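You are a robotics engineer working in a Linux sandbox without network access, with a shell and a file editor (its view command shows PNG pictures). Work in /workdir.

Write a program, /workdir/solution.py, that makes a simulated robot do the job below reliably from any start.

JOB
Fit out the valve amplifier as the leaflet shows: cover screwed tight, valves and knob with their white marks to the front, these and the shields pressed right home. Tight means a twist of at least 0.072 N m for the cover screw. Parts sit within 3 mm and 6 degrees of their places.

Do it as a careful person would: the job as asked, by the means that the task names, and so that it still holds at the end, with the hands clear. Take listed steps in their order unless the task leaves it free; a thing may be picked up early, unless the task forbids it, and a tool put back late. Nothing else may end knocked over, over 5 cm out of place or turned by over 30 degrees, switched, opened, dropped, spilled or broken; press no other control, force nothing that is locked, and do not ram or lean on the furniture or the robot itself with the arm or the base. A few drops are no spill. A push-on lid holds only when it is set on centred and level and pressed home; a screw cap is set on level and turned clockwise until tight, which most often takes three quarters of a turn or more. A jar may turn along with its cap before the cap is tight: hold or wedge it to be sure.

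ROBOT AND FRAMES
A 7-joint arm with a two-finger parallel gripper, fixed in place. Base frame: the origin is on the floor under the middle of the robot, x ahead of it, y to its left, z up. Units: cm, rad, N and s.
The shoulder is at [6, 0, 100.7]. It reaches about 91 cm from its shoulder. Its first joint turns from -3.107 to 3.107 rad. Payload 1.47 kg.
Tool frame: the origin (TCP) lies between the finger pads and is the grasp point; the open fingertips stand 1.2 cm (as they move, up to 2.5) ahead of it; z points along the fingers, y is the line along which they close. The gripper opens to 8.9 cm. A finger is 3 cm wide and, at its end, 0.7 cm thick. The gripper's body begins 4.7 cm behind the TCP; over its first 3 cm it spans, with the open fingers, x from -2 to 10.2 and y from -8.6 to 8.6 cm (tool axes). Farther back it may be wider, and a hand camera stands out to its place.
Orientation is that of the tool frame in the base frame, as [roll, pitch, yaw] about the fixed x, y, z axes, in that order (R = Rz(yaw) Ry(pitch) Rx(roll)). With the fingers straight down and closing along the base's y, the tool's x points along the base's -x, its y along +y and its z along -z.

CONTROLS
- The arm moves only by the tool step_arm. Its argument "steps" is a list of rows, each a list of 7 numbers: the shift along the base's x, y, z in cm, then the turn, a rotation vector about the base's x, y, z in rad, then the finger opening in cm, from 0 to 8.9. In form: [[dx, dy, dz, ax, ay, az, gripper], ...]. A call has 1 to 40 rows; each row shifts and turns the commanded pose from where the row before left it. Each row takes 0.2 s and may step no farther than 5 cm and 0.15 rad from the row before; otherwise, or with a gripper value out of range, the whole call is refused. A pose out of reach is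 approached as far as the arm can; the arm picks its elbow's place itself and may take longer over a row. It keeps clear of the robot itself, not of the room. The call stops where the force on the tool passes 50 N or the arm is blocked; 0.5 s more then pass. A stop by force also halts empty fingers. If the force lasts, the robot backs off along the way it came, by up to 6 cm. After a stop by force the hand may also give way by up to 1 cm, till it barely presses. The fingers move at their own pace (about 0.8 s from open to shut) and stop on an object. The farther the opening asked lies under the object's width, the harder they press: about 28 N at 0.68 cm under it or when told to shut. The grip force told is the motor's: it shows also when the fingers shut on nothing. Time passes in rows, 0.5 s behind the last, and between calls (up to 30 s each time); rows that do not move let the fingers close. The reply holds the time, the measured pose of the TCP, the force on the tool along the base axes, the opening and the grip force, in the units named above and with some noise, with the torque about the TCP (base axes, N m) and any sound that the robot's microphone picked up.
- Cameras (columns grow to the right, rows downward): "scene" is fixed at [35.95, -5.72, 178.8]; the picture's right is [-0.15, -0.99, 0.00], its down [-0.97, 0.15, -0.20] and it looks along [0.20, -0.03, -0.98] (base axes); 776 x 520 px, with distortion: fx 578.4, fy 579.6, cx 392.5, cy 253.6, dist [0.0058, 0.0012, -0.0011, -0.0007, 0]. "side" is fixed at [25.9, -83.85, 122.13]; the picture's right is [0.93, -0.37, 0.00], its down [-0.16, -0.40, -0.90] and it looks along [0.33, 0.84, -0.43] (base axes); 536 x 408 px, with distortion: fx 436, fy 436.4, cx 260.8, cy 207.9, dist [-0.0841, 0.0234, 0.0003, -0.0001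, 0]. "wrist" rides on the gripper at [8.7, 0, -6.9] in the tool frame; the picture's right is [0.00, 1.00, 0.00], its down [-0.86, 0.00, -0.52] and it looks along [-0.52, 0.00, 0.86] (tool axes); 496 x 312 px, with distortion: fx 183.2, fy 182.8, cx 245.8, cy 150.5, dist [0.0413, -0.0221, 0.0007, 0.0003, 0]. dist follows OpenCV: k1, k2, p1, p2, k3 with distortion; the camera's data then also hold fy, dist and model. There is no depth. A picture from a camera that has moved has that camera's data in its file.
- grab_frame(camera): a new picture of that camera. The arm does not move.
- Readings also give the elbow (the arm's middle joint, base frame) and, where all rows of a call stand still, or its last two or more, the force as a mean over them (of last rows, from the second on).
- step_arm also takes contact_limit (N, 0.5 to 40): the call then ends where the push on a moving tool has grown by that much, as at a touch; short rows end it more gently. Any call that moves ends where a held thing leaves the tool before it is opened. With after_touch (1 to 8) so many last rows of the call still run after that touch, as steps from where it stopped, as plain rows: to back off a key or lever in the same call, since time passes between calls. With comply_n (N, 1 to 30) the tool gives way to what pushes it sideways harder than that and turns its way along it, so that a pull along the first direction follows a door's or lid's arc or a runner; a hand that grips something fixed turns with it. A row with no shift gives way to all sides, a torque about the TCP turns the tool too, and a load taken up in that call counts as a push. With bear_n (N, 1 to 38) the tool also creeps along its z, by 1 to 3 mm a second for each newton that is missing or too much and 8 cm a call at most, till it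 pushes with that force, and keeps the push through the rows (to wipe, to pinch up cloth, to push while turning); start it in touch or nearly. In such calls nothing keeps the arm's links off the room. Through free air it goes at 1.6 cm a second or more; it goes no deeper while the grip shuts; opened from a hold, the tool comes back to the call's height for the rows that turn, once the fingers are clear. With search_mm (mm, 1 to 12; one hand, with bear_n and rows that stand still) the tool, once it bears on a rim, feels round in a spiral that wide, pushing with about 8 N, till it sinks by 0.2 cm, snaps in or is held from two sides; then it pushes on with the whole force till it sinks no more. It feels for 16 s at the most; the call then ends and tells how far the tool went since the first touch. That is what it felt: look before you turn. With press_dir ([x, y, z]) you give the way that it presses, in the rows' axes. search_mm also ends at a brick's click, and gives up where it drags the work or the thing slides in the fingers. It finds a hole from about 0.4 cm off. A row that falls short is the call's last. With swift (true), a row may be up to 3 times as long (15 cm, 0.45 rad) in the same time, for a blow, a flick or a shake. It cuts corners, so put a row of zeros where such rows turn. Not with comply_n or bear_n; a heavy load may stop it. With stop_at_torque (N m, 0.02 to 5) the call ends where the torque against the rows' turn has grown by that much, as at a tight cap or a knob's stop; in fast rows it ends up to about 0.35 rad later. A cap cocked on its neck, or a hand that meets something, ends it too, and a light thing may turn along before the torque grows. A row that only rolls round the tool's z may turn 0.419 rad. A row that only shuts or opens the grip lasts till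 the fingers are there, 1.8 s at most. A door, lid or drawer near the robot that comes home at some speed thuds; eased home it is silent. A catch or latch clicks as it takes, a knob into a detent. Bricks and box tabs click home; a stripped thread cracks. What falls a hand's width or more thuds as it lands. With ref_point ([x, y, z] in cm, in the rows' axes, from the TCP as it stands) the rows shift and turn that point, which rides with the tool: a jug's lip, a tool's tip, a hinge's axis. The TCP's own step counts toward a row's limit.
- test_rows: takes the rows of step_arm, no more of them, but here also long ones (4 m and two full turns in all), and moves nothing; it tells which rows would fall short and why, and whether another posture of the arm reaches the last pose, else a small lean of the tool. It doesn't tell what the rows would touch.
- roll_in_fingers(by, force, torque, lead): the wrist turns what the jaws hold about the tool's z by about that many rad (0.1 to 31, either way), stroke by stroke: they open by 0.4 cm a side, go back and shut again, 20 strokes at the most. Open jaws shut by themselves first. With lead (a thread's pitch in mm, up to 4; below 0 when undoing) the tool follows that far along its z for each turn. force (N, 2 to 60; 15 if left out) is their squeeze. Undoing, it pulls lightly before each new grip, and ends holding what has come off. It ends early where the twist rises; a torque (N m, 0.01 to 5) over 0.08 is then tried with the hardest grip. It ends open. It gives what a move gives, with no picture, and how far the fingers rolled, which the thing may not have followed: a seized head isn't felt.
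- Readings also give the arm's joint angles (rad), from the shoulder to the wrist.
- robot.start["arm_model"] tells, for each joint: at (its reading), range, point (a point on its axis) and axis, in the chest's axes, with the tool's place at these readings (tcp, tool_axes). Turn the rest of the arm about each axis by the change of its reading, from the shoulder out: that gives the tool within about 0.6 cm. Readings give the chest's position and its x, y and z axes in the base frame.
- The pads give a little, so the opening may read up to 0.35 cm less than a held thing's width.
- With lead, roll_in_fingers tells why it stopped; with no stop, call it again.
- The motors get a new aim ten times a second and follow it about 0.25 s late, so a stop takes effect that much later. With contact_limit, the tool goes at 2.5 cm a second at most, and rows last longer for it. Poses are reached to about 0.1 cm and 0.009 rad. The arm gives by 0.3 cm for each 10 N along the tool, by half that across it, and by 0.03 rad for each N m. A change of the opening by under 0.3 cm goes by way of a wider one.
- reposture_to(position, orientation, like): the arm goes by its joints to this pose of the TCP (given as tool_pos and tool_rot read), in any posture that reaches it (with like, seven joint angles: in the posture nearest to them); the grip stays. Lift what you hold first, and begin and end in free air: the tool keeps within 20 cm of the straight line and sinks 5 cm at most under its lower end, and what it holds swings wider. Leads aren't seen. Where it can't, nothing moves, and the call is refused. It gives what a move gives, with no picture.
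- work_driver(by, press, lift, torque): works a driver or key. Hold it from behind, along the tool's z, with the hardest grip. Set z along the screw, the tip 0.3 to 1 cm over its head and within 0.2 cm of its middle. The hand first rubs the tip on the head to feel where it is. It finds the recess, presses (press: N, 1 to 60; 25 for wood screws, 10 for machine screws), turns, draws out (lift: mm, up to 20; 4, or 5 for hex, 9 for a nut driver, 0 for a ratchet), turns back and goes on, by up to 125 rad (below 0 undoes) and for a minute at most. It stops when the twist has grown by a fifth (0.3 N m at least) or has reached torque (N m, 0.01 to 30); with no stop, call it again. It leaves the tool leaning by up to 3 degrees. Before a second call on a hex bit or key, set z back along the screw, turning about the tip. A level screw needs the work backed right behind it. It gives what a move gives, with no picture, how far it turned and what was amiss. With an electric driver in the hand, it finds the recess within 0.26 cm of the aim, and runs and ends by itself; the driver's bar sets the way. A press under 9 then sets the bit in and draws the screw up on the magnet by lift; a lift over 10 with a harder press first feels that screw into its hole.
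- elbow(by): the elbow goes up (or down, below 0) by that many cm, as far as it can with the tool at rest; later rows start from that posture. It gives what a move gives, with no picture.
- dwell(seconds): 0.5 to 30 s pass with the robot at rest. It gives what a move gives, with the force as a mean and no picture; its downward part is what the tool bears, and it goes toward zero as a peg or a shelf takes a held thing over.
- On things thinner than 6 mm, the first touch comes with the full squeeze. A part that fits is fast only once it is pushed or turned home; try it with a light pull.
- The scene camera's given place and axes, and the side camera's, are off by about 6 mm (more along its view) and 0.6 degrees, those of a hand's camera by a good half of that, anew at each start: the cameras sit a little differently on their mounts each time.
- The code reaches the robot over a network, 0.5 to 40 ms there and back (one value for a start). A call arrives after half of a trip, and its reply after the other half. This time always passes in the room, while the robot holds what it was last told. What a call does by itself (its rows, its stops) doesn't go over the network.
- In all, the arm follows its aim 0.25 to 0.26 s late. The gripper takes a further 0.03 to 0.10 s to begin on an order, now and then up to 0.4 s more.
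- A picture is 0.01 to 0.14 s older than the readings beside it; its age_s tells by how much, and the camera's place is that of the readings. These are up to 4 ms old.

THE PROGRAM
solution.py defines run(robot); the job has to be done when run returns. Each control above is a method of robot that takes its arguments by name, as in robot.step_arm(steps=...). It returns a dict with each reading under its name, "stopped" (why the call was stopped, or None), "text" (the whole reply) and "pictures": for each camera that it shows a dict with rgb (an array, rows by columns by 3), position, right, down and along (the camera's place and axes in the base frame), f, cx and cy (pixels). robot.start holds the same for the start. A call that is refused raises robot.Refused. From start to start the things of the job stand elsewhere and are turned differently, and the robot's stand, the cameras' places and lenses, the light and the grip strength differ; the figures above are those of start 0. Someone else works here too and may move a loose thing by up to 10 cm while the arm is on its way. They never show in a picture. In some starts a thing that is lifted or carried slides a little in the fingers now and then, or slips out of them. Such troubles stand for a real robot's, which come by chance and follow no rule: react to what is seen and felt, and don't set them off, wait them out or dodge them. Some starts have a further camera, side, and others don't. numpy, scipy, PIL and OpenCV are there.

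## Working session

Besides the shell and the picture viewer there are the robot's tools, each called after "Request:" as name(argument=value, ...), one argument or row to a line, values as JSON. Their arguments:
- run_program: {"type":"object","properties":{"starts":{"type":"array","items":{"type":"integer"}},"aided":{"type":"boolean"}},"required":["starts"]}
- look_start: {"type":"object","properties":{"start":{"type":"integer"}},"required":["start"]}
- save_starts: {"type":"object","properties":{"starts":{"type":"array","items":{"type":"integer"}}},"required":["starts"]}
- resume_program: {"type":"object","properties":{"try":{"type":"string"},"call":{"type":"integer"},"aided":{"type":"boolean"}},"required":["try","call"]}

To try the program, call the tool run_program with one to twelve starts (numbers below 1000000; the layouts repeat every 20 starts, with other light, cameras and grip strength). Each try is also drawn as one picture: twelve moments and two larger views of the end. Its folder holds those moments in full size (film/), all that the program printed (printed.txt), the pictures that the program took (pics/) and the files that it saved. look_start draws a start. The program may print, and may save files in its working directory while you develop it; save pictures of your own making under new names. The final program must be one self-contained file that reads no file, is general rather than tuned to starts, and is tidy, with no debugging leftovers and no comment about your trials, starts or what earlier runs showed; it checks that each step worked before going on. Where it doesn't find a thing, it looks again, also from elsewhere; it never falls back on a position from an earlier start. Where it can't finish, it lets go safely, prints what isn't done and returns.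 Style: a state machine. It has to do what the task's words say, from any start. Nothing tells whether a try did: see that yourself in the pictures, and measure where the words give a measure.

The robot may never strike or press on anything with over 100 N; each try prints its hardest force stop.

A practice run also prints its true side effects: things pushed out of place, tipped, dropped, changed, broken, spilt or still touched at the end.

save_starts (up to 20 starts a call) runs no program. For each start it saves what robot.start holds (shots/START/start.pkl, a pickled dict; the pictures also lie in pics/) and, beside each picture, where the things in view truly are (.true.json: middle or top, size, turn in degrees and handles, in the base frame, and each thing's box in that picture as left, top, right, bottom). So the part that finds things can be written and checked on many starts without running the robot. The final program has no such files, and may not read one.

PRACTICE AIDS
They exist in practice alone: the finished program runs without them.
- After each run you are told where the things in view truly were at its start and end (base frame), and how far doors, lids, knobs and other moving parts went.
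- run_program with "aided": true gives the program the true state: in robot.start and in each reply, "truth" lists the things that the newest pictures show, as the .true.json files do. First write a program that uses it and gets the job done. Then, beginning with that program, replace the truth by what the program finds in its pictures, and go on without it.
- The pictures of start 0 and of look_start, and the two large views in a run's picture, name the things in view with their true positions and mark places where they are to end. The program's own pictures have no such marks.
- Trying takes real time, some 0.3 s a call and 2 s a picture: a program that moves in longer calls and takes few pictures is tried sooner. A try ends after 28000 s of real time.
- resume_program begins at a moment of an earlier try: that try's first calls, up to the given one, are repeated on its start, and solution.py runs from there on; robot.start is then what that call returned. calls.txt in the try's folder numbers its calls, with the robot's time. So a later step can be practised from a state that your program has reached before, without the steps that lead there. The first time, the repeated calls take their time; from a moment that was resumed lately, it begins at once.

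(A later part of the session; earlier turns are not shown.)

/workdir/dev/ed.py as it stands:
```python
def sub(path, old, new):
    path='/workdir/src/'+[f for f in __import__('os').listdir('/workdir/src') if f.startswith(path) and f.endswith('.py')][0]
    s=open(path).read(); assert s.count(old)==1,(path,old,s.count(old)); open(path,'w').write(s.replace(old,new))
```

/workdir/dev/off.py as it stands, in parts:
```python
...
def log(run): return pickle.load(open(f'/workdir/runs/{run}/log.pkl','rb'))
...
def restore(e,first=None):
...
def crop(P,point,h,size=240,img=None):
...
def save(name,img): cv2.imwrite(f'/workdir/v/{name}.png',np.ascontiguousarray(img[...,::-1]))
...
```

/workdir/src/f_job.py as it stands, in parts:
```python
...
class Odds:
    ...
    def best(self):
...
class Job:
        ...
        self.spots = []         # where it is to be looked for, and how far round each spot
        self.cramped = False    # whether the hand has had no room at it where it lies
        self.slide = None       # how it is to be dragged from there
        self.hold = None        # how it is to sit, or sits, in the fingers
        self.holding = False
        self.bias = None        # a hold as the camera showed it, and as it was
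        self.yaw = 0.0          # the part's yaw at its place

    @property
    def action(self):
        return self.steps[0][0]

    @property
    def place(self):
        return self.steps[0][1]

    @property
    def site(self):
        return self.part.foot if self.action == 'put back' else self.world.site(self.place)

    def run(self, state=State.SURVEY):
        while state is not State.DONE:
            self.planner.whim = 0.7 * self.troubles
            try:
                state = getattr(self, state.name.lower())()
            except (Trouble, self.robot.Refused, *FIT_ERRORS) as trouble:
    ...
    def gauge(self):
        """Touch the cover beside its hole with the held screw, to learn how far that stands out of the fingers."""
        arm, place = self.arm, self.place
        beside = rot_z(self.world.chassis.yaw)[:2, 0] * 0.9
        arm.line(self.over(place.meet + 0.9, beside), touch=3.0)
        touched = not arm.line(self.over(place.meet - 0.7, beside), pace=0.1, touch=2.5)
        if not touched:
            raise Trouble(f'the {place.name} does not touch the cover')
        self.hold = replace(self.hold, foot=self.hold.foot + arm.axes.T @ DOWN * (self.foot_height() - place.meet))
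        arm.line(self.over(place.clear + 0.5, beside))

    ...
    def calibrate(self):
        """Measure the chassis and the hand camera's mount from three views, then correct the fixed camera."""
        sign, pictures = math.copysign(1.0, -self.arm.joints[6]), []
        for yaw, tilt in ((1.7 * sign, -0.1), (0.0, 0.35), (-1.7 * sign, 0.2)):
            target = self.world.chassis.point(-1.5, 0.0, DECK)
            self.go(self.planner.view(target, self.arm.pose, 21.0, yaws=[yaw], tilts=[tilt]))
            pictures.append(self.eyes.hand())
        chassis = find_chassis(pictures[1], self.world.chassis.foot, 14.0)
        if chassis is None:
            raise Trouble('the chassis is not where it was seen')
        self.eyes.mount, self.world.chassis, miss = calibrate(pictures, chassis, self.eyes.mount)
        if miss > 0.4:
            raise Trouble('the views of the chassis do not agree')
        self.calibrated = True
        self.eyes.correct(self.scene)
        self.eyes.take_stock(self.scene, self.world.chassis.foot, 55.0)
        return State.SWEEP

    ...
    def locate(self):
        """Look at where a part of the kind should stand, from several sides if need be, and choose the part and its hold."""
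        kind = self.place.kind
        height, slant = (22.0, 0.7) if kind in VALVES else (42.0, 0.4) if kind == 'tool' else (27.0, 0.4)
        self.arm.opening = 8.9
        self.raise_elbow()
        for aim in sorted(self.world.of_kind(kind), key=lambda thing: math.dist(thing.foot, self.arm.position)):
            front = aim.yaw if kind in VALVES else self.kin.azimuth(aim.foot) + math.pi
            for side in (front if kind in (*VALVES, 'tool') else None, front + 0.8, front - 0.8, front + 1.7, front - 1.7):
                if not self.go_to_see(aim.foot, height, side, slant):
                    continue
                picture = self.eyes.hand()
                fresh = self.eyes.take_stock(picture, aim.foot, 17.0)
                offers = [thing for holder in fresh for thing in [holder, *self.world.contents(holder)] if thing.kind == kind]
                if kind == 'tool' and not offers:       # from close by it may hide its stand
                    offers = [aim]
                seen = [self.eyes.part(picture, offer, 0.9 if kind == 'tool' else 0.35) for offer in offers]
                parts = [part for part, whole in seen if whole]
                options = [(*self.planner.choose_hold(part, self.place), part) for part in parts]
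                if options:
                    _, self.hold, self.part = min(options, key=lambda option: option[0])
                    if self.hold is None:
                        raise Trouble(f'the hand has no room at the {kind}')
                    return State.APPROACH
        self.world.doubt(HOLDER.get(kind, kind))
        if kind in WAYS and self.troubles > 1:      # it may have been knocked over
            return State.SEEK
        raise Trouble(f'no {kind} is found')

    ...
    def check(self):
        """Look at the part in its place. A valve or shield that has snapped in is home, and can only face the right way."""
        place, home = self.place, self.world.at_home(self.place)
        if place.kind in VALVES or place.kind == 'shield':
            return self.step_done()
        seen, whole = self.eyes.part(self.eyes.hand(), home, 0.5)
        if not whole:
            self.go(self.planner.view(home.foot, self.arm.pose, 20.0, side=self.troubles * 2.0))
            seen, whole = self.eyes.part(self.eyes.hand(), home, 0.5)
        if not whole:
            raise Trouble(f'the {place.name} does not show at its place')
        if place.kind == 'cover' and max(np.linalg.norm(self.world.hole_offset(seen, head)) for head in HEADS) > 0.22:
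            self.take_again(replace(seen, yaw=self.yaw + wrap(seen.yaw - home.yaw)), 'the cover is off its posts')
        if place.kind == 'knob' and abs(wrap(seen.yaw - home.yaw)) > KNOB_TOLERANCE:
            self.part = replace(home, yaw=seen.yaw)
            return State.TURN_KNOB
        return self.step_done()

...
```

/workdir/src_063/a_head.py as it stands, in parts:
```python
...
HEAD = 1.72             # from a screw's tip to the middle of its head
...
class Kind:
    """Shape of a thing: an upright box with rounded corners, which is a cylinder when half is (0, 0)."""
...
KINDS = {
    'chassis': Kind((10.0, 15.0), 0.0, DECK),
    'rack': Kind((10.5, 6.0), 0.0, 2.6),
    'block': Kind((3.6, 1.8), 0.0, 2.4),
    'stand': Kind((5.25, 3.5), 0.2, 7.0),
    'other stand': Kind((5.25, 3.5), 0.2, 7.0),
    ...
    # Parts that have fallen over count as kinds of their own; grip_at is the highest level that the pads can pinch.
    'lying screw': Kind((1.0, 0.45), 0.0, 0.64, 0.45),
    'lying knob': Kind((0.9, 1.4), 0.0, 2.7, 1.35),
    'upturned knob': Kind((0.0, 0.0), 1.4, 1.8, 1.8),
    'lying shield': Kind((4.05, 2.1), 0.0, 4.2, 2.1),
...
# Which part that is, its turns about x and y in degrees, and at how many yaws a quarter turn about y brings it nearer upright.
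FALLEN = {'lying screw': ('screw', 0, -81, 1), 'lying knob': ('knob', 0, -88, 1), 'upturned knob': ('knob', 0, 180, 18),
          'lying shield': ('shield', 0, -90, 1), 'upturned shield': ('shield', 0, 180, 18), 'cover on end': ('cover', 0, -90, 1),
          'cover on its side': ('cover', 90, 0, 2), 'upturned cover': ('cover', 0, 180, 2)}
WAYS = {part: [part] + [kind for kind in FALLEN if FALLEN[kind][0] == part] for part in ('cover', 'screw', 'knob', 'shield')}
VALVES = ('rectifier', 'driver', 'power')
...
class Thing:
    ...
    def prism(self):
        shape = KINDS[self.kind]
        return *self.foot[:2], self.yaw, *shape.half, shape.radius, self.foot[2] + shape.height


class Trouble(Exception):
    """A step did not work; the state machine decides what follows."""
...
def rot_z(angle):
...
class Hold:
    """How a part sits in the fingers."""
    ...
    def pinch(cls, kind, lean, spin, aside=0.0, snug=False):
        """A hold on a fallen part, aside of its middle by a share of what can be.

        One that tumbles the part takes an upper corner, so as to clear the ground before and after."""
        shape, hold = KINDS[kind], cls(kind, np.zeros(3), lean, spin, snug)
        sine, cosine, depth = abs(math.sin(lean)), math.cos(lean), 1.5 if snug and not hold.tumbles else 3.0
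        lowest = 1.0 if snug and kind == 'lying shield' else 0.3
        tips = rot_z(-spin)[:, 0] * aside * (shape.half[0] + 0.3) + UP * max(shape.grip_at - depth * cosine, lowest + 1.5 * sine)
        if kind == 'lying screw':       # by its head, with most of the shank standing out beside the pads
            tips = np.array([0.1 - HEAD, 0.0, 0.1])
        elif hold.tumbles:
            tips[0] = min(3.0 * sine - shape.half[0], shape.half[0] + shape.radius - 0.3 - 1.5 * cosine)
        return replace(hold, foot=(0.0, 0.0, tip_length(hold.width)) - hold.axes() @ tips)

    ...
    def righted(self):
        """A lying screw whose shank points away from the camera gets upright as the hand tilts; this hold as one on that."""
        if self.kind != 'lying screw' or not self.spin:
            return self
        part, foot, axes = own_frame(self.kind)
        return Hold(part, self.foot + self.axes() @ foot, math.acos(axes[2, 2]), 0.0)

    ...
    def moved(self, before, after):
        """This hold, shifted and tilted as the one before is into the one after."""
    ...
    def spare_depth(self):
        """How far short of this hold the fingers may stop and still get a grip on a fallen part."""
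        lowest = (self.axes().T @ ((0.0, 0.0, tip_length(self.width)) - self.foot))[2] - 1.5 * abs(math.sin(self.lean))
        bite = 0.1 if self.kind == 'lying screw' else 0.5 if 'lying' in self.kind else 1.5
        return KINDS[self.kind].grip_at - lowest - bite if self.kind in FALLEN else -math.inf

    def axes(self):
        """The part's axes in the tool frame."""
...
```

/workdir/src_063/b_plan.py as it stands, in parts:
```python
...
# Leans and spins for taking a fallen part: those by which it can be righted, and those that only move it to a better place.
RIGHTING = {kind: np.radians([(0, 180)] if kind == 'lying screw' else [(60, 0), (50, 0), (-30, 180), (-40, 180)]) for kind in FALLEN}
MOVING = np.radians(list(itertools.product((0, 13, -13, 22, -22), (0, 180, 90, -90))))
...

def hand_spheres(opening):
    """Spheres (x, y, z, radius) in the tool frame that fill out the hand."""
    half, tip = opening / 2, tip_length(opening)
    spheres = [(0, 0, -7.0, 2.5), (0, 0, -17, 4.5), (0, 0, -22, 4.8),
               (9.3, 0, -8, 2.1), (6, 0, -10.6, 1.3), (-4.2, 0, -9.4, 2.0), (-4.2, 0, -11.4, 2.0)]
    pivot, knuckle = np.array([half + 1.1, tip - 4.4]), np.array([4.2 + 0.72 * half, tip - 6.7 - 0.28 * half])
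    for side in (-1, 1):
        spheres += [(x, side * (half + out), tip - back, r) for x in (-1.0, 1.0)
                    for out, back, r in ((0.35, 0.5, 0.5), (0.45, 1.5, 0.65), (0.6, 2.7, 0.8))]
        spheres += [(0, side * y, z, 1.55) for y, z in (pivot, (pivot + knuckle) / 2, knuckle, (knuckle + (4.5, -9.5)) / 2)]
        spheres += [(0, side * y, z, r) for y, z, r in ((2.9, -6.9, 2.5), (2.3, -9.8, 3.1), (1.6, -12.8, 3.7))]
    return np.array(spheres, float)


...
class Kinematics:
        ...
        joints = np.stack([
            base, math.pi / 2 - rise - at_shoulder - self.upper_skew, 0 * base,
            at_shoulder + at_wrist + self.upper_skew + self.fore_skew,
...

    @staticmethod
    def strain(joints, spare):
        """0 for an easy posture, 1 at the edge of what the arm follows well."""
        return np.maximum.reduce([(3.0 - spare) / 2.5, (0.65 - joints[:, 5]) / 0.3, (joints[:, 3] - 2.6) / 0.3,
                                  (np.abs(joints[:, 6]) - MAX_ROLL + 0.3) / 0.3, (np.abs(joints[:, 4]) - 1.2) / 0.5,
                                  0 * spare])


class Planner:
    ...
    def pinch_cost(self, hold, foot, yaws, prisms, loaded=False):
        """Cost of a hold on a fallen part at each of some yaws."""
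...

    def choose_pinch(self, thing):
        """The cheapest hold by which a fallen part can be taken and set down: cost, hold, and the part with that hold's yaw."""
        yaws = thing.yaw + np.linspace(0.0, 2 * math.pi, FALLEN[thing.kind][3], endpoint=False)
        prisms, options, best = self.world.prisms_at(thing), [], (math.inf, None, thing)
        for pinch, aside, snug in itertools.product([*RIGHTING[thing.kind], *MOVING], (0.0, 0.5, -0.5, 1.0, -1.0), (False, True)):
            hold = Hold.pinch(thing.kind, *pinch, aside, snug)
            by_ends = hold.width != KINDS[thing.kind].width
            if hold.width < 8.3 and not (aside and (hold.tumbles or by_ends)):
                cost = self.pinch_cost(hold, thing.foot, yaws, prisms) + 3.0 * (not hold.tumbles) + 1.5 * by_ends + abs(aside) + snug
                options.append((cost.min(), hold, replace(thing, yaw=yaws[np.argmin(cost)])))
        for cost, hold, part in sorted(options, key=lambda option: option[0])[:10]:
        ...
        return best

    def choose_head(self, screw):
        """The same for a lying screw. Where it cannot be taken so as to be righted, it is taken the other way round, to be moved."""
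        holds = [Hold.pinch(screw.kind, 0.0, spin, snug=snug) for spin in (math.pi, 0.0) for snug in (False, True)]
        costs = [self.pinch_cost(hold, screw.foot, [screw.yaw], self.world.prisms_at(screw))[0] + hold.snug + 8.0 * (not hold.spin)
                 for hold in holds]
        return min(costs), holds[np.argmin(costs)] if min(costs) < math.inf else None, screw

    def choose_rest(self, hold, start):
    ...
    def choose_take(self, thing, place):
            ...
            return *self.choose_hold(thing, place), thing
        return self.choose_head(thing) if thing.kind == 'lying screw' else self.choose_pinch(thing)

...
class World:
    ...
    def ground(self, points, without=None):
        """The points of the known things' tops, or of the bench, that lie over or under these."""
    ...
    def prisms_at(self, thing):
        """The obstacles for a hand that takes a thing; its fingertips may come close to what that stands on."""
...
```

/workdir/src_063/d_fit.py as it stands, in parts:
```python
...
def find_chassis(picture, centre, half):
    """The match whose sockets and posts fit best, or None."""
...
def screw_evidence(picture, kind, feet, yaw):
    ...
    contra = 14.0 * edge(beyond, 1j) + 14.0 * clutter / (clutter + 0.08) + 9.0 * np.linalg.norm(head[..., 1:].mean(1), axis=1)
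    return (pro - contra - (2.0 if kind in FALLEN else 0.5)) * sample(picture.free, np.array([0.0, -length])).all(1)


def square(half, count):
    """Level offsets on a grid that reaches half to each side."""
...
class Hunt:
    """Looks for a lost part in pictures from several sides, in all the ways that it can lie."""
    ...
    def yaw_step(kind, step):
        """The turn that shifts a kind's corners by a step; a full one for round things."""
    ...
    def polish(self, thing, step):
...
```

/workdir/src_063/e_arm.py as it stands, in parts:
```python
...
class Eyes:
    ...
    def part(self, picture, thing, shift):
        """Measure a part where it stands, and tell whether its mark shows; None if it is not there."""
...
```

```bash
cd /workdir; python3 - <<'E'
exec(open('dev/ed.py').read())
sub('f', """        chassis = find_chassis(pictures[1], self.world.chassis.foot, 14.0)
        if chassis is None:
            raise Trouble('the chassis is not where it was seen')
""", """        fits = [fit for picture in pictures if (fit := find_chassis(picture, self.world.chassis.foot, 14.0)) is not None]
        if not fits:
            raise Trouble('the chassis is not where it was seen')
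        chassis = max(fits, key=lambda fit: fit.score)
        chassis.foot = np.mean([fit.foot for fit in fits if math.dist(fit.foot, chassis.foot) < 3.0], axis=0)
""")
E
cat dev/t47.py; cat dev/mx.sh; cat dev/tail.py; grep -E 'INSPECT|SEEK|DRAG|^[a-z]|RESULT' runs/062_start160/trace.txt | cut -c1-230 | head -30
```

```text
exec(open('dev/t45.py').read().split("#MAIN")[0])
res=[]
for i,c in enumerate(C):
    w=c['w']; t0=time.time(); f=Hunt(c['Ps'],w).find('screw',c['spot'],float(sys.argv[1]),[t for t in w.seats('screw') if math.dist(t.foot[:2],c['spot'][:2])<4.5]); p=POS.get(i)
    x=min(c['T'],key=lambda x:math.dist(x['centre'],centre(f)),default=None); err=centre(f)-x['centre'] if x else np.full(3,99)
    res.append((f.score,f'{i} {f.kind} {f.score:.1f} err {err} '+(f'{p.kind} head {head(f.kind,f.foot,f.yaw)-head(p.kind,p.foot,p.yaw)} yaw {math.degrees(wrap(f.yaw-p.yaw))*(f.kind!="screw"):.0f}' if p else '-')+f' {time.time()-t0:.1f}s'))
for s,l in sorted(res): print(l)
#!/bin/bash
# mx.sh "opts" experiment.py
cd /workdir; (cat src/[a-z]_*.py dev/tail.py; echo "$1"; cat dev/xlib.py $2) > solution.py; python3 -m py_compile solution.py && wc -l solution.py


# ---- development wrapper
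import pickle, time, traceback
np.set_printoptions(precision=2, suppress=True, linewidth=220)
NAMES = {'amplifier chassis': 'chassis', 'transformer cover': 'cover', 'cover screw': 'screw', 'volume knob': 'knob', 'rectifier valve': 'rectifier', 'driver valve': 'driver', 'power valve': 'power', 'valve shield': 'shield', 'valve rack': 'rack', 'cover screw block': 'block', 'blue screwdriver block': 'stand', 'electric cross screwdriver': 'tool'}
PLAIN = ('t', 'tool_pos', 'tool_rot', 'force', 'mean force', 'moment', 'finger_gap', 'gripper_force', 'joint angles', 'elbow', 'chest position', 'chest axes', "joints allow a turn about the tool's z of")
class Spy:
    def __init__(s, robot):
        s.r, s.start, s.Refused, s.log, s.job, s.state, s.truth, s.n = robot, robot.start, robot.Refused, [], None, '', [], 0
    def __getattr__(s, name):
        def call(**kw):
            d = getattr(s.r, name)(**kw); s.n += 1; j = s.job
            if name == 'grab_frame':
                s.truth = d.get('truth', [])
                s.log.append(dict(n=s.n, state=s.state, step=(j.action, j.place.name) if j.steps else None, nsteps=len(j.steps), cam=kw['camera'], pic=d['pictures'][kw['camera']], truth=s.truth,
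                                  reply={k: v for k, v in j.arm.reply.items() if k not in ('pictures', 'truth', 'arm_model')}, mount=j.eyes.mount.copy(), holding=j.holding, yaw=j.yaw, opening=j.arm.opening, snapped=j.arm.snapped,
                                  hold=j.hold and vars(j.hold).copy(), part=j.part and vars(j.part).copy(), chassis=j.world.chassis and vars(j.world.chassis).copy(), bias=j.bias and [vars(b).copy() for b in j.bias], visited=list(j.world.visited),
                                  loose=[vars(t).copy() for t in j.world.loose], emptied=set(j.world.emptied), fitted=[p.name for p in j.world.fitted], corr=j.eyes.first and (j.eyes.first.place, j.eyes.first.axes), lost=j.lost, troubles=j.troubles, spot=vars(s).get('spot')))
            else:
                extra = [l for l in d['text'].split('\n') if l.split(':')[0] not in PLAIN and 'so far' not in l]
                feel = not (j.hold and j.hold.kind in FALLEN) and s.state in ('feel_in', 'press_in', 'press_top', 'drive', 'put_back', 'set_down', 'turn_knob') and j.steps and ('contact_limit' in kw or 'bear_n' in kw or 'mean force' in d and len(kw['steps']) == 3)
                if feel:
                    print(f"      #{s.n} foot", np.array(d['tool_pos']) + Rotation.from_euler('xyz', d['tool_rot']).apply(j.hold.foot) - j.site, 'bear' if 'bear_n' in kw else 'line' if 'contact_limit' in kw else 'nudge', d.get('mean force', d['force']), f"Mz={d['moment'][2]} gap={d['finger_gap']}", [e[:40] for e in extra] or '')
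                elif extra or VERBOSE:
                    print(f"      #{s.n} {name} { {k: v for k, v in kw.items() if k not in ('steps', 'press_dir', 'like', 'position', 'orientation')} } t={d['t']} p={d['tool_pos']} F={d.get('mean force', d['force'])} gap={d['finger_gap']} gf={d['gripper_force']}", [e[:90] for e in extra])
            return d
        return call
    def true(s, kind, near):
        best = None
        for x in s.truth:
            if NAMES.get(x['name']) == kind:
                h = {'chassis': 11.0, 'tool': 30.6}.get(kind, KINDS[kind].height)
                t = Thing(kind, np.array([*x['centre'][:2], x['centre'][2] - h / 2]), wrap(math.radians(x['yaw'] + {'chassis': 90, 'knob': -90}.get(kind, 0))), x['tilt'])
                if best is None or math.dist(t.foot, near) < math.dist(best.foot, near): best = t
        return best
    def cmp(s, tag, t):
        g = s.true(t.kind, t.foot)
        e = wrap(t.yaw - g.yaw) if g else 0
        if t.kind in ('cover', 'block', 'stand'): e = wrap(2 * e) / 2
        if t.kind == 'tool': e = wrap(4 * e) / 4
        if t.kind in ('screw', 'shield'): e = 0
        print(f'   {tag} {t.kind} {t.foot} s={t.score:.2f}', f'err {t.foot - g.foot} yaw {math.degrees(e):.1f} tilt {g.score}' if g else 'no truth')
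FOUND = [None]
_find = Hunt.find
def _spy_find(*a, **k):
    FOUND[0] = _find(*a, **k); return FOUND[0]
Hunt.find = _spy_find
class DevJob(Job):
    pass
def traced(name):
    def state(self):
        spy = self.robot; spy.state = name; t0 = time.process_time()
        if name != 'next': print(f"#{spy.n} t={self.arm.reply['t']} {name} {self.place.name if self.steps else ''}")
        place = self.place if self.steps else None
        if name == 'inspect': spy.spot = (spy.n, *self.spots[0]); FOUND[:] = [None]
        try: out = getattr(Job, name)(self)
        finally:
            if name == 'inspect' and FOUND[0] is not None:
                f = FOUND[0]; c = f.foot + UP * KINDS[f.kind].height / 2
                x = min((x for x in spy.truth if NAMES.get(x['name']) == place.kind), key=lambda x: math.dist(x['centre'], c), default=None)
                print(f'  INSPECT spot {spy.spot[1]} {spy.spot[2]} -> {f.kind} {f.foot} yaw {math.degrees(f.yaw):.0f} s={f.score:.1f}', x and f"err {c - x['centre']} tilt {x['tilt']} yaw {x['yaw']}", f'cpu {time.process_time() - t0:.1f}')
        if name == 'seek': print('  SEEK lost', self.lost, 'spots', [p for p, _ in self.spots], 'true', [x['centre'] for x in spy.truth if NAMES.get(x['name']) == place.kind])
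        if name == 'inspect' and out is State.GRASP: print(f'   hold {self.hold.foot} lean {math.degrees(self.hold.lean):.1f} spin {math.degrees(self.hold.spin):.1f}')
        if name == 'calibrate': print('   mount', np.round(self.eyes.mount, 3).tolist()); spy.cmp('', self.world.chassis)
        if name in ('survey', 'calibrate', 'sweep'): print('   ', [(t.kind, np.round(t.foot[:2], 1).tolist(), round(t.score, 2)) for t in self.world.loose])
        if name in ('locate', 'approach'): spy.cmp('', self.part)
        if name in ('locate', 'grasp', 'carry'): print(f'   hold {self.hold.foot} lean {math.degrees(self.hold.lean):.1f} spin {math.degrees(self.hold.spin):.1f}')
        if name == 'carry':
            A = self.arm.axes @ self.hold.axes(); h = {'tool': 30.6}.get(self.hold.kind, KINDS[self.hold.kind].height) / 2
            spy.cmp('in hand', Thing(self.hold.kind, self.arm.at(self.hold.foot) + h * (A[:, 2] - UP), math.atan2(A[1, 0], A[0, 0])))
            spy.cmp('fit', self.eyes.fit_chassis(self.picture, self.world.chassis))
        if name == 'check':
            if PEEK and spy.log[-1]['state'] != 'check': self.eyes.hand()
            if spy.log[-1]['state'] == 'check': spy.cmp('RESULT', self.world.at_home(place))
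            if place.kind == 'screw': spy.cmp('RESULT', self.world.at_home(PLACES[0]))
        return out
    return state
for _s in State:
    if _s is not State.DONE: setattr(DevJob, _s.name.lower(), traced(_s.name.lower()))
VERBOSE = False; ONLY = None; RESUME = None; FIRST = 'NEXT'; PEEK = True; experiment = None
def make_job(robot):
    spy = Spy(robot)
    if not RESUME:
        spy.job = job = DevJob(spy); return spy, job
    import base64, zlib
    st, e = pickle.loads(zlib.decompress(base64.b64decode(RESUME)))
    spy.start = st; spy.job = job = DevJob(spy); spy.n = e['n']
    job.arm.note(robot.start if 'tool_pos' in robot.start else robot.dwell(seconds=0.5)); job.arm.opening = e['opening']; job.arm.snapped = e['snapped']
    w = job.world; w.chassis = Thing(**e['chassis']); w.loose = [Thing(**t) for t in e['loose']]; w.emptied = e['emptied']; w.visited = e['visited']
    w.fitted = [p for p in PLACES if p.name in e['fitted']]; job.eyes.mount = e['mount']; job.eyes.first = e['corr'] and Picture(e['first'], e['first']['position']); job.eyes.first.place, job.eyes.first.axes = e['corr']; job.lost = e['lost']; job.troubles = e['troubles']; job.calibrated = True
    job.holding = e['holding']; job.hold = e['hold'] and Hold(**e['hold']); job.part = e['part'] and Thing(**e['part']); job.yaw = e.get('yaw', 0.0)
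    job.bias = e['bias'] and [Hold(**b) for b in e['bias']]
    job.steps = job.steps[[(a, p.name) for a, p in job.steps].index(e['step']):]
    return spy, job
def run(robot):
    import sys
    out = sys.stdout; sys.stdout = open('trace.txt', 'w')
    spy, job = make_job(robot)
    job.steps = [s for s in job.steps if ONLY is None or s[1].kind in ONLY]
    try:
        if experiment: experiment(spy, job)
        else: job.run(State[FIRST]) if RESUME else job.run()
    except Exception: traceback.print_exc(file=sys.stdout)
    sys.stdout.close(); sys.stdout = out
    lines = open('trace.txt').read().splitlines()
    for l in [l for l in lines if l and l[0] not in ' #'][-(40 if experiment else 6):]: print(l[:200 if experiment else 120])
    pickle.dump(dict(log=spy.log, start={k: v for k, v in spy.start.items()}), open('log.pkl', 'wb'))
   RESULT cover [60.38 -8.   78.75] s=0.00 err [-0.02  0.1  -0.05] yaw -0.9 tilt 0
carry: the screw is not in the fingers
  SEEK lost [ 55.63 -18.89  90.94] spots [array([ 57.5 , -19.07,  83.95]), array([ 55.63, -18.89,  78.75]), array([ 50.19, -41.61,  72.95]), array([ 50.59, -34.23,  72.95])] true [[62.6, -36.9, 75.6], [56.4, -19.5, 79.1]]
  INSPECT spot [ 57.5  -19.07  83.95] 2.5 -> lying screw [ 56.47 -19.6   78.75] yaw 143 s=7.2 err [ 0.07 -0.1  -0.03] tilt 80 yaw -125.0 cpu 1.6
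  INSPECT spot [ 53.29 -17.17  78.75] 3.5 -> lying screw [ 55.18 -20.    78.75] yaw 70 s=6.0 err [-0.12 -0.   -0.03] tilt 81 yaw 171.0 cpu 3.0
  INSPECT spot [ 54.31 -22.35  78.75] 3.5 -> screw [ 54.91 -21.83  78.75] yaw 0 s=3.9 err [ 0.01 -0.03 -0.05] tilt 180 yaw 120.0 cpu 2.5
grasp: the screw is not in the fingers
  SEEK lost [ 54.91 -21.83  78.75] spots [array([ 54.86, -21.73,  78.75]), array([ 54.91, -21.83,  78.75]), array([ 50.19, -41.61,  72.95]), array([ 61.45, -39.99,  75.35])] true [[62.6, -36.9, 75.6], [54.9, -21.8, 79.8]]
  INSPECT spot [ 54.86 -21.73  78.75] 2.5 -> lying screw [ 55.09 -22.55  78.75] yaw -78 s=3.3 err [ 0.19 -0.75 -0.73] tilt 180 yaw 119.0 cpu 1.7
  INSPECT spot [ 53.83 -16.69  78.75] 3.5 -> screw [ 53.63 -15.38  78.75] yaw 0 s=6.3 err [-0.07  0.02 -0.05] tilt 180 yaw 118.0 cpu 2.6
grasp: the screw is not in the fingers
  SEEK lost [ 53.63 -15.38  78.75] spots [array([ 53.59, -15.41,  78.75]), array([ 53.63, -15.38,  78.75]), array([ 55.15, -27.46,  72.95]), array([ 58.31, -22.48,  83.95]), array([ 67.68, -17.04,  72.95])] true [[62.6, -36.9, 75.
  INSPECT spot [ 53.59 -15.41  78.75] 2.5 -> screw [ 53.69 -15.34  78.75] yaw 0 s=7.2 err [-0.01  0.06 -0.05] tilt 180 yaw 118.0 cpu 1.6
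grasp: the screw is not in the fingers
  SEEK lost [ 53.69 -15.34  78.75] spots [array([ 53.59, -15.41,  78.75]), array([ 53.69, -15.34,  78.75]), array([ 55.15, -27.46,  72.95]), array([ 58.31, -22.48,  83.95]), array([ 53.  , -24.57,  72.95]), array([ 67.68, -17.04, 
  INSPECT spot [ 53.59 -15.41  78.75] 2.5 -> screw [ 53.72 -15.37  78.75] yaw 0 s=6.7 err [ 0.02  0.03 -0.05] tilt 180 yaw 118.0 cpu 1.7
grasp: the screw is not in the fingers
  SEEK lost [ 53.72 -15.37  78.75] spots [array([ 53.75, -15.37,  78.75]), array([ 53.72, -15.37,  78.75]), array([ 55.15, -27.46,  72.95]), array([ 58.31, -22.48,  83.95]), array([ 53.  , -24.57,  72.95]), array([ 67.73, -17.21, 
  INSPECT spot [ 53.75 -15.37  78.75] 2.5 -> screw [ 53.7  -15.29  78.75] yaw 0 s=7.6 err [ 0.    0.11 -0.05] tilt 180 yaw 119.0 cpu 1.7
grasp: the screw is not in the fingers
  SEEK lost [ 53.7  -15.29  78.75] spots [array([ 53.59, -15.41,  78.75]), array([ 53.7 , -15.29,  78.75]), array([ 55.2 , -27.63,  72.95]), array([ 58.46, -22.44,  83.95]), array([ 50.19, -41.61,  72.95]), array([ 67.84, -16.99, 
  INSPECT spot [ 53.59 -15.41  78.75] 2.5 -> lying screw [ 53.84 -14.69  78.75] yaw 74 s=6.7 err [ 0.14  0.61 -0.73] tilt 180 yaw 118.0 cpu 1.8
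drag: the right screw does not stand up
  SEEK lost [ 51.7  -22.39  78.75] spots [array([ 54.45, -17.8 ,  78.75]), array([ 51.7 , -22.39,  78.75]), array([ 55.2 , -27.63,  72.95]), array([ 50.19, -41.61,  72.95]), array([ 58.46, -22.44,  83.95]), array([ 53.34, -24.46, 
  INSPECT spot [ 54.45 -17.8   78.75] 2.5 -> lying screw [ 53.58 -18.48  78.75] yaw -164 s=4.3 err [-0.62 -0.18 -0.73] tilt 180 yaw 156.0 cpu 1.5
  INSPECT spot [ 49.74 -19.58  78.75] 3.5 -> lying screw [ 50.19 -19.98  78.75] yaw 92 s=2.7 err [-4.01 -1.68 -0.73] tilt 180 yaw 155.0 cpu 2.3
inspect: the lost screw is not found
  SEEK lost [ 49.74 -19.58  78.75] spots [array([ 54.45, -17.8 ,  78.75]), array([ 49.74, -19.58,  78.75]), array([ 55.2 , -27.63,  72.95]), array([ 58.31, -22.48,  83.95]), array([ 50.19, -41.61,  72.95]), array([ 53.17, -24.52, 
  INSPECT spot [ 54.45 -17.8   78.75] 2.5 -> screw [ 53.96 -18.18  78.75] yaw 0 s=2.6 err [-0.24  0.12 -0.05] tilt 180 yaw 155.0 cpu 1.4
  INSPECT spot [ 49.74 -19.58  78.75] 5.0 -> lying screw [ 53.57 -18.47  78.75] yaw -166 s=6.9 err [-0.63 -0.17 -0.73] tilt 180 yaw 155.0 cpu 4.5
```

```bash
cd /workdir; sed -n '1,/#MAIN/p' dev/t45.py | cut -c1-260; python3 - <<'E'
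exec(open('dev/ed.py').read())
sub('a', """    'lying screw': Kind((1.0, 0.45), 0.0, 0.64, 0.45),
""", """    'lying screw': Kind((1.0, 0.45), 0.0, 0.64, 0.45),
    'upturned screw': Kind((0.0, 0.0), 0.45, 2.0, 0.45),
""")
sub('a', """FALLEN = {'lying screw': ('screw', 0, -81, 1), 'lying knob': ('knob', 0, -88, 1), 'upturned knob': ('knob', 0, 180, 18),
          'lying shield': ('shield', 0, -90, 1), 'upturned shield': ('shield', 0, 180, 18), 'cover on end': ('cover', 0, -90, 1),
          'cover on its side': ('cover', 90, 0, 2), 'upturned cover': ('cover', 0, 180, 2)}
""", """FALLEN = {'lying screw': ('screw', 0, -81, 1), 'upturned screw': ('screw', 0, 180, 18),
          'lying knob': ('knob', 0, -88, 1), 'upturned knob': ('knob', 0, 180, 18),
          'lying shield': ('shield', 0, -90, 1), 'upturned shield': ('shield', 0, 180, 18),
          'cover on end': ('cover', 0, -90, 1), 'cover on its side': ('cover', 90, 0, 2), 'upturned cover': ('cover', 0, 180, 2)}
""")
E
cat > dev/t49.py <<'E'
exec(open('dev/off.py').read())
import itertools,time
def cases(run):
    L=log(run)['log']; out=[]
    for key,g in itertools.groupby([e for e in L if e['state']=='inspect' and e['step'][1].endswith('screw')],key=lambda e:e['spot'][0]):
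        g=list(g); R=[restore(e) for e in g]; spot=g[0]['spot']
        T=[x for e in g for x in e['truth'] if x['name']=='cover screw' and math.dist(x['centre'][:2],spot[1][:2])<spot[2]*1.5]
        out.append(dict(run=run,w=R[0][0],Ps=[r[3] for r in R],spot=spot[1],reach=spot[2],T=T[-1:],n=key))
    return out
if __name__=='__main__':
    rows=[]
    for run in sys.argv[1:]:
      for c in cases(run):
        if not c['T'] or len(c['Ps'])<2: continue
        x=c['T'][0]; H=Hunt(c['Ps'],c['w']); at=c['w'].ground(np.array([x['centre']]))[0]; s=[]
        for kind in WAYS['screw']:
            feet=c['w'].ground(at+square(1.2,17)); f=H.polish(H.best(kind,feet,np.arange(0,2*math.pi,H.yaw_step(kind,0.2))),0.15)
            s.append(f"{kind[:5]} {f.score:5.1f} {(f.foot-at)[:2]}")
        print(run,c['n'],'tilt',x['tilt'],len(c['Ps']),' | '.join(s))
        if x['tilt']>170: rows.append(np.hstack([crop(P,np.array(x['centre']),22,200) for P in c['Ps']]+[np.zeros((200,200,3),np.uint8)]*(6-len(c['Ps']))))
    if rows: save('a',np.vstack(rows[:4]))
E
python3 dev/t49.py 062_start160 062_start163 062_start168
```

```text
exec(open('dev/t21.py').read().split("if __name__")[0])
C=pickle.load(open('/tmp/screws.pkl','rb')); POS={i:Thing(**f) for i,f in pickle.load(open('/tmp/sfeat.pkl','rb'))[1].items()}
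for c in C:
    R=[restore(e) for e in c['es']]; c['w']=R[0][0]; c['Ps']=[r[3] for r in R]
    c['T']=list({tuple(x['centre']):x for e in c['es'] for x in e['truth'] if x['name']=='cover screw'}.values())
def head(kind,feet,yaw):
    _,foot,axes=own_frame(kind); return feet+rot_z(yaw)@(foot+1.72*axes[:,2])
#MAIN
062_start160 61 tilt 80 6 screw  -1.9 [0.33 0.04] | lying   7.2 [ 0.08 -0.07] | uptur   1.4 [ 0.57 -0.49]
062_start160 79 tilt 81 6 screw  -0.3 [-1.31 -0.38] | lying   5.7 [-0.28  0.  ] | uptur  -2.8 [-1.17 -0.34]
062_start160 95 tilt 180 6 screw   3.8 [ 0.   -0.03] | lying   5.0 [-0.15  0.63] | uptur   5.7 [ 0.   -0.03]
062_start160 117 tilt 180 6 screw   0.4 [ 0.07 -0.04] | lying   3.4 [ 0.29 -0.68] | uptur   3.2 [0.   0.04]
062_start160 135 tilt 180 6 screw   6.1 [-0.09  0.04] | lying   4.5 [-0.22 -0.53] | uptur  14.3 [-0.1   0.03]
062_start160 157 tilt 180 6 screw   7.2 [0.   0.03] | lying   4.3 [0.24 0.55] | uptur  14.4 [-0.05  0.03]
062_start160 180 tilt 180 6 screw   6.5 [0.03 0.  ] | lying   6.2 [ 0.03 -0.63] | uptur  14.7 [-0.04  0.  ]
062_start160 202 tilt 180 6 screw   7.6 [0.  0.1] | lying   6.2 [0.57 0.1 ] | uptur  15.4 [-0.08  0.08]
062_start160 228 tilt 180 6 screw   4.8 [ 0.03 -0.07] | lying   6.8 [0.15 0.6 ] | uptur  13.9 [-0.03  0.  ]
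062_start160 252 tilt 180 6 screw   0.5 [-0.07  0.07] | lying   4.3 [-0.57 -0.18] | uptur   1.9 [0.03 0.06]
062_start160 271 tilt 180 6 screw   3.3 [-0.03  0.  ] | lying   6.2 [-0.6  -0.15] | uptur   5.0 [0.03 0.03]
062_start160 288 tilt 180 6 screw   2.7 [-0.23  0.12] | lying   2.1 [-0.63 -0.45] | uptur   1.0 [0. 0.]
062_start160 300 tilt 180 6 screw   2.5 [ 0.08 -0.04] | lying   7.0 [-0.63 -0.18] | uptur   5.3 [0.05 0.02]
062_start160 344 tilt 180 6 screw   2.8 [0.03 0.03] | lying   2.9 [ 0.25 -0.59] | uptur   1.9 [0.04 0.03]
062_start160 358 tilt 180 6 screw   3.1 [-0.03  0.  ] | lying   1.1 [ 0.2  -0.66] | uptur   2.3 [-0.08  0.  ]
062_start160 405 tilt 81 6 screw  -2.4 [ 0.23 -0.26] | lying   2.6 [-0.03  0.03] | uptur  -3.3 [-0.3 -0.7]
062_start160 417 tilt 81 6 screw  -3.7 [0.12 0.  ] | lying   3.5 [-0.05  0.  ] | uptur  -4.8 [-0.19 -0.55]
062_start163 50 tilt 0 6 screw   7.4 [0.08 0.  ] | lying  -0.4 [-0.33  0.45] | uptur  -0.1 [ 0.   -0.12]
062_start163 101 tilt 0 6 screw   7.2 [0. 0.] | lying  -0.1 [0.15 0.23] | uptur   0.1 [ 0.   -0.11]
062_start168 68 tilt 0 6 screw   6.1 [-0.08  0.04] | lying  -0.6 [ 0.38 -0.72] | uptur  -3.1 [ 1.12 -0.63]
062_start168 122 tilt 0 6 screw   6.4 [0.08 0.07] | lying  -0.8 [ 0.53 -0.96] | uptur  -1.0 [0.1 0. ]
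```

View /workdir/v/a.png

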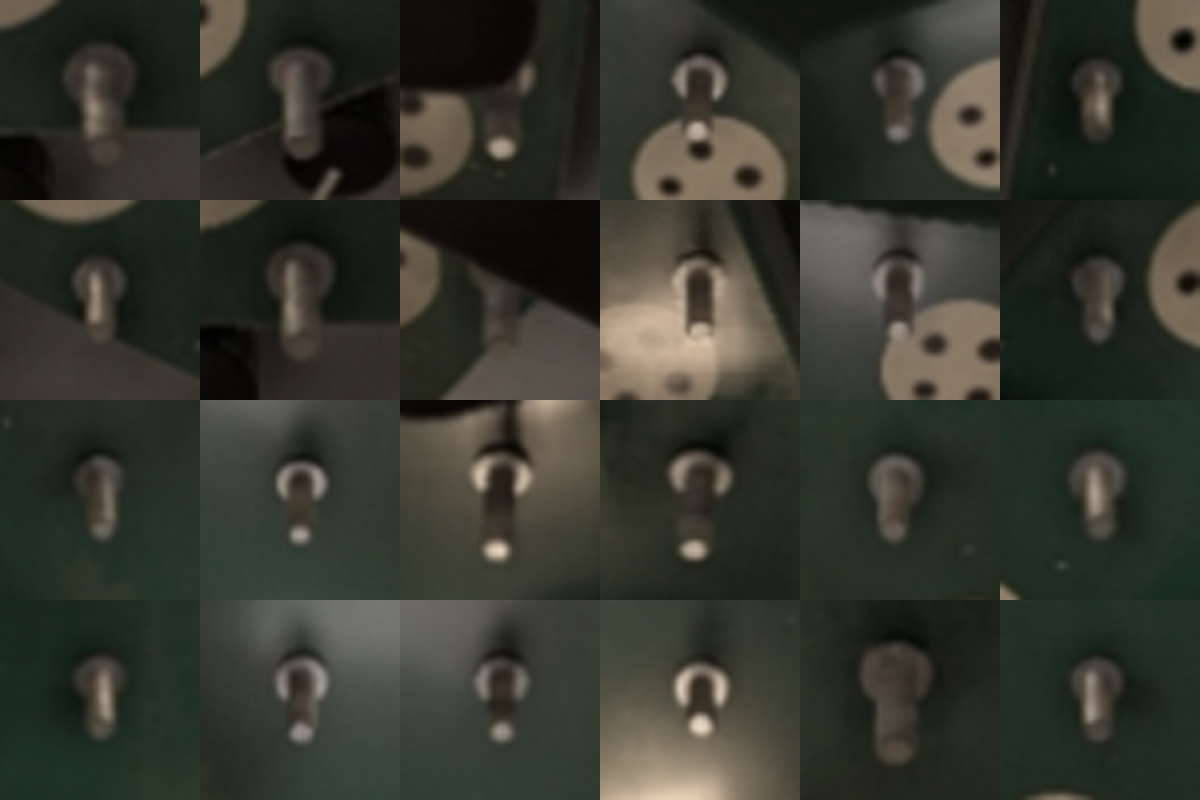

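```bash
cd /workdir; python3 - <<'E'
exec(open('dev/ed.py').read())
sub('a', """        if kind == 'lying screw':       # by its head, with most of the shank standing out beside the pads
            tips = np.array([0.1 - HEAD, 0.0, 0.1])
""", """        if kind in WAYS['screw']:       # by its head, which is at the pads' back edge, or moved forward by that share
            head = (shape.half[0] - HEAD) * math.cos(spin) ** 2 if kind == 'lying screw' else 0.0
            tips = rot_z(-spin)[:, 0] * (0.9 - 1.8 * aside) + (head, 0.0, 0.1)
""")
sub('a', """        shape = KINDS[self.kind]
        end = self.foot + self.axes() @ (shape.half[0] + shape.radius, 0.0, shape.height / 2)
""", """        shape = KINDS[self.kind]
        if self.kind == 'upturned screw':       # it is only tilted so far that it falls over, with the fingertips on the ground
            return replace(self, foot=np.array([-1.5, 0.0, 2.5]), lean=math.radians(55))
        end = self.foot + self.axes() @ (shape.half[0] + shape.radius, 0.0, shape.height / 2)
""")
sub('a', "        if self.kind != 'lying screw' or not self.spin:", "        if self.kind != 'lying screw' or self.spin != math.pi:")
sub('a', "bite = 0.1 if self.kind == 'lying screw' else", "bite = 0.1 if self.kind in WAYS['screw'] else")
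sub('b', "[(0, 180)] if kind == 'lying screw' else", "[(0, 180)] if kind in WAYS['screw'] else")
sub('b', '''        """The same for a lying screw. Where it cannot be taken so as to be righted, it is taken the other way round, to be moved."""
        holds = [Hold.pinch(screw.kind, 0.0, spin, snug=snug) for spin in (math.pi, 0.0) for snug in (False, True)]
        costs = [self.pinch_cost(hold, screw.foot, [screw.yaw], self.world.prisms_at(screw))[0] + hold.snug + 8.0 * (not hold.spin)
                 for hold in holds]
        return min(costs), holds[np.argmin(costs)] if min(costs) < math.inf else None, screw
''', '''        """The same for a fallen screw. One that cannot be taken so as to be righted is taken in another way, to be moved."""
        yaws, prisms, best = self.yaws_to_take(screw), self.world.prisms_at(screw), (math.inf, None, screw)
        others = itertools.product(np.radians([0, 90, -90]), (0.0, 0.5, 1.0)) if screw.kind == 'lying screw' else ()
        for (spin, aside), snug in itertools.product([(math.pi, 0.0), *others], (False, True)):
            hold = Hold.pinch(screw.kind, 0.0, spin, aside, snug)
            cost = self.pinch_cost(hold, screw.foot, yaws, prisms) + 8.0 * (spin != math.pi) + 2.0 * hold.by_ends + snug
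            best = min(best, (cost.min(), hold, replace(screw, yaw=yaws[np.argmin(cost)])), key=cheapest)
        return best
''')
sub('b', """        yaws = thing.yaw + np.linspace(0.0, 2 * math.pi, FALLEN[thing.kind][3], endpoint=False)
        prisms, options, best = self.world.prisms_at(thing), [], (math.inf, None, thing)
""", """        yaws, prisms, options, best = self.yaws_to_take(thing), self.world.prisms_at(thing), [], (math.inf, None, thing)
""")
sub('b', """            by_ends = hold.width != KINDS[thing.kind].width
            if hold.width < 8.3 and not (aside and (hold.tumbles or by_ends)):
                cost = self.pinch_cost(hold, thing.foot, yaws, prisms) + 3.0 * (not hold.tumbles) + 1.5 * by_ends + abs(aside) + snug
""", """            if hold.width < 8.3 and not (aside and (hold.tumbles or hold.by_ends)):
                cost = self.pinch_cost(hold, thing.foot, yaws, prisms)
                cost += 3.0 * (not hold.tumbles) + 1.5 * hold.by_ends + abs(aside) + snug
""")
sub('b', """    def choose_pinch(self, thing):
""", """    @staticmethod
    def yaws_to_take(thing):
        return thing.yaw + np.linspace(0.0, 2 * math.pi, FALLEN[thing.kind][3], endpoint=False)

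    def choose_pinch(self, thing):
""")
sub('a', '''    @property
    def width(self):
        """How far apart the pads are on the part. A fallen one may also be taken by its ends."""
        shape = KINDS[self.kind]
        return 2 * (shape.half[0] + shape.radius) if self.kind in FALLEN and abs(math.sin(self.spin)) > 0.7 else shape.width
''', '''    @property
    def by_ends(self):
        """Whether the pads are on the ends of a fallen part instead of on its sides."""
        return self.kind in FALLEN and KINDS[self.kind].half[0] > 0 and abs(math.sin(self.spin)) > 0.7

    @property
    def width(self):
        """How far apart the pads are on the part."""
        return 2 * KINDS[self.kind].half[0] if self.by_ends else KINDS[self.kind].width
''')
sub('b', "self.choose_head(thing) if thing.kind == 'lying screw' else", "self.choose_head(thing) if thing.kind in WAYS['screw'] else")
sub('d', "(2.0 if kind in FALLEN else 0.5)", "(2.0 if kind == 'lying screw' else 0.5)")
sub('f', """        if not touched:
            raise Trouble(f'the {place.name} does not touch the cover')
""", """        if not touched:     # it sits otherwise than was thought, and is to be laid down and taken anew
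            self.hold = Hold.pinch('upturned screw', 0.0, math.pi)
            raise Trouble(f'the {place.name} does not touch the cover')
""")
sub('f', """        if not whole:
            raise Trouble(f'the {place.name} does not show at its place')
""", """        if not whole:
            if self.troubles % 3 == 2:
                self.world.fitted.remove(place)
                self.lost = home.foot
            raise Trouble(f'the {place.name} does not show at its place')
""")
import glob,re
for f in glob.glob('src/[a-z]_*.py'):
    s=open(f).read(); open(f,'w').write(s.replace('key=lambda option: option[0]','key=cheapest'))
sub('b', """def hand_spheres(opening):
""", '''def cheapest(option):
    """Key for options that begin with their cost."""
    return option[0]


def hand_spheres(opening):
''')
E
grep -n "cheapest" src/*.py | wc -l; python3 dev/t47.py 2.5 | cut -c1-130 | tail -42
```

```text
13
3 screw -0.0 err [-7.77 -4.26  0.62] - 0.9s
30 screw -0.0 err [ -7.48 -11.75   0.7 ] - 0.8s
32 screw 0.0 err [ 9.51 -0.46 -5.88] - 0.8s
35 lying screw 0.0 err [ 0.31  5.18 -2.29] - 0.9s
43 screw -0.0 err [ 6.09 -4.93  0.79] - 0.8s
7 lying screw 0.0 err [ 7.26 -7.04  0.11] - 0.9s
5 lying screw 0.5 err [7.18 2.32 0.11] - 0.9s
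15 screw 0.7 err [ 1.54 40.5   0.64] - 0.8s
13 lying screw 0.7 err [-0.08  0.12  0.06] lying screw head [-0.04 -0.03  0.  ] yaw 1 0.8s
26 lying screw 2.7 err [ 0.3  -1.14 -0.01] lying screw head [-0.05  0.08  0.  ] yaw -110 0.9s
40 lying screw 2.9 err [ 0.15 -0.62  0.19] - 0.8s
49 upturned screw 3.3 err [ 2.2  -0.31  0.73] lying screw head [ 2.44 -0.98 -0.15] yaw 70 0.8s
41 lying screw 3.5 err [ 0.43 -0.06  0.09] lying screw head [-0.07  0.04  0.  ] yaw -42 0.8s
8 lying screw 3.9 err [0.02 0.13 0.11] lying screw head [0.08 0.17 0.  ] yaw -5 0.9s
23 lying screw 4.1 err [ 0.15  0.02 -0.01] lying screw head [-0.06 -0.01  0.  ] yaw -17 0.9s
2 lying screw 4.4 err [-0.04  0.12 -0.06] lying screw head [-0.17  0.    0.  ] yaw 4 0.9s
29 lying screw 4.6 err [-0.08  0.    0.02] lying screw head [ 0.08 -0.05  0.  ] yaw -4 0.9s
46 lying screw 5.1 err [-0.08 -0.    0.11] lying screw head [-0.04 -0.05  0.  ] yaw 1 0.8s
21 lying screw 5.8 err [-0.11  0.08  0.06] lying screw head [0.03 0.13 0.  ] yaw -4 0.9s
27 lying screw 5.9 err [-0.13  0.15  0.02] lying screw head [-0.04  0.14  0.  ] yaw -7 0.9s
47 screw 5.9 err [-0.2   0.1   0.03] screw head [-0.05 -0.    0.  ] yaw 0 0.8s
6 upturned screw 6.0 err [-0.06 -0.66  0.79] lying screw head [ 0.19 -0.15 -0.15] yaw -60 1.0s
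22 lying screw 6.1 err [-0.07  0.09  0.06] lying screw head [ 0.09 -0.06  0.  ] yaw -5 0.9s
48 screw 6.3 err [-0.06  0.07  0.03] screw head [-0.01  0.02  0.  ] yaw 0 0.8s
38 lying screw 6.3 err [-0.06  0.08  0.01] lying screw head [0.04 0.04 0.  ] yaw -5 0.9s
34 screw 6.4 err [-0.13  0.15 -0.08] screw head [ 0.02 -0.    0.  ] yaw 0 0.8s
25 screw 6.8 err [-0.02  0.04 -0.03] screw head [0.03 0.04 0.  ] yaw 0 0.9s
36 lying screw 7.5 err [-0.06 -0.04  0.01] lying screw head [ 0.05 -0.05  0.  ] yaw -7 0.8s
19 lying screw 7.6 err [-0.07  0.11  0.06] lying screw head [0.01 0.11 0.  ] yaw -4 0.9s
16 lying screw 7.7 err [ 0.07  0.14 -0.04] lying screw head [0.01 0.09 0.  ] yaw 1 0.9s
44 lying screw 7.7 err [0.04 0.07 0.11] lying screw head [0.18 0.03 0.  ] yaw -15 0.8s
9 lying screw 8.5 err [0.   0.08 0.06] lying screw head [-0.11 -0.01  0.  ] yaw 5 0.9s
10 lying screw 8.6 err [-0.02  0.14  0.06] lying screw head [-0.05  0.05  0.  ] yaw 3 0.8s
39 screw 9.1 err [0.03 0.1  0.07] screw head [-0.02  0.05  0.  ] yaw 0 0.9s
17 lying screw 9.2 err [ 0.21 -0.14 -0.04] lying screw head [ 0.06 -0.03  0.  ] yaw 0 0.9s
31 screw 9.2 err [-0.09  0.14 -0.08] screw head [0.01 0.04 0.  ] yaw 0 0.8s
37 lying screw 9.3 err [-0.01 -0.01  0.01] lying screw head [ 0.03 -0.07  0.  ] yaw 1 0.9s
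11 lying screw 11.2 err [-0.01  0.06  0.06] lying screw head [-0.04  0.01  0.  ] yaw 3 0.9s
0 lying screw 11.3 err [-0.    0.02 -0.06] lying screw head [-0.    0.03  0.  ] yaw 1 0.9s
33 screw 11.6 err [ 0.01 -0.01 -0.08] screw head [ 0.01 -0.06  0.  ] yaw 0 0.8s
45 screw 12.4 err [-0.03 -0.06  0.09] screw head [0.02 0.04 0.  ] yaw 0 0.8s
42 screw 16.1 err [0.05 0.05 0.07] screw head [0. 0. 0.] yaw 0 0.8s
```

```bash
cd /workdir; cat dev/rs.py; cat dev/xlib.py | head -30; grep -nE '^#' runs/062_start160/trace.txt | sed -n 14,40p
```

```text
# rs.py RUN CALL "opts" [experiment.py] : dev build that resumes with the job's state as it was at that picture
import sys, pickle, base64, glob, zlib
run, call, opts = sys.argv[1], int(sys.argv[2]), sys.argv[3]
D = pickle.load(open(f'/workdir/runs/{run}/log.pkl', 'rb'))
e = max((e for e in D['log'] if e['n'] <= call), key=lambda e: e['n'])
e = {k: v for k, v in e.items() if k not in ('pic', 'truth', 'reply')}
e['first'] = next(x['pic'] for x in D['log'] if x['cam'] == 'scene')
st = dict(D['start']); st.pop('truth', None); st['pictures'] = {c: {k: v for k, v in p.items() if k != 'rgb'} for c, p in st['pictures'].items()}
print(e['n'], e['state'], e['step'])
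src = ''.join(open(p).read() for p in sorted(glob.glob('/workdir/src/[a-z]_*.py'))) + open('/workdir/dev/tail.py').read()
src += f"RESUME = {base64.b64encode(zlib.compress(pickle.dumps((st, e))))!r}\n{opts}\n"
if len(sys.argv) > 4: src += open('/workdir/dev/xlib.py').read() + open(sys.argv[4]).read()
compile(src, 'solution.py', 'exec'); open('/workdir/solution.py', 'w').write(src)


def truths(robot, *names, cam='wrist'):
    T = robot.grab_frame(camera=cam)['truth']
    return [x for x in T if NAMES.get(x['name']) in names]
def show(T):
    return [(x['name'][-6:], x['centre'], x['yaw'], x['tilt']) for x in T]
def say(arm, tag=''):
    d = arm.reply
    extra = [l for l in d['text'].split('\n') if l.split(':')[0] not in ('t', 'tool_pos', 'tool_rot', 'force', 'mean force', 'moment', 'finger_gap', 'gripper_force', 'joint angles', 'elbow', 'chest position', 'chest axes', "joints allow a turn about the tool's z of")]
    print(tag, f"t={d['t']} p={d['tool_pos']} F={d.get('mean force', d['force'])} gap={d['finger_gap']}", [e[:60] for e in extra])
35:#57 t=98.0 recover right screw
36:#59 t=99.8 seek right screw
38:#61 t=102.4 inspect right screw
40:#73 t=118.9 drag right screw
42:#79 t=136.6 inspect right screw
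44:#91 t=154.1 drag right screw
46:#95 t=173.2 inspect right screw
49:#108 t=196.3 grasp right screw
51:#112 t=200.7 recover right screw
52:#115 t=205.0 seek right screw
54:#117 t=207.7 inspect right screw
56:#129 t=223.8 drag right screw
58:#135 t=240.1 inspect right screw
61:#148 t=262.1 grasp right screw
63:#152 t=266.5 recover right screw
64:#155 t=270.6 seek right screw
66:#157 t=274.2 inspect right screw
69:#170 t=300.8 grasp right screw
71:#175 t=305.9 recover right screw
72:#178 t=310.1 seek right screw
74:#180 t=313.6 inspect right screw
77:#193 t=336.9 grasp right screw
79:#197 t=341.3 recover right screw
80:#200 t=345.4 seek right screw
82:#202 t=349.0 inspect right screw
85:#215 t=371.9 grasp right screw
87:#221 t=377.7 recover right screw
```

```bash
cd /workdir; python3 dev/rs.py 062_start160 60 "ONLY=('screw',); FIRST='SEEK'; PEEK=True"
```

```text
49 grasp ('fit', 'right screw')
```

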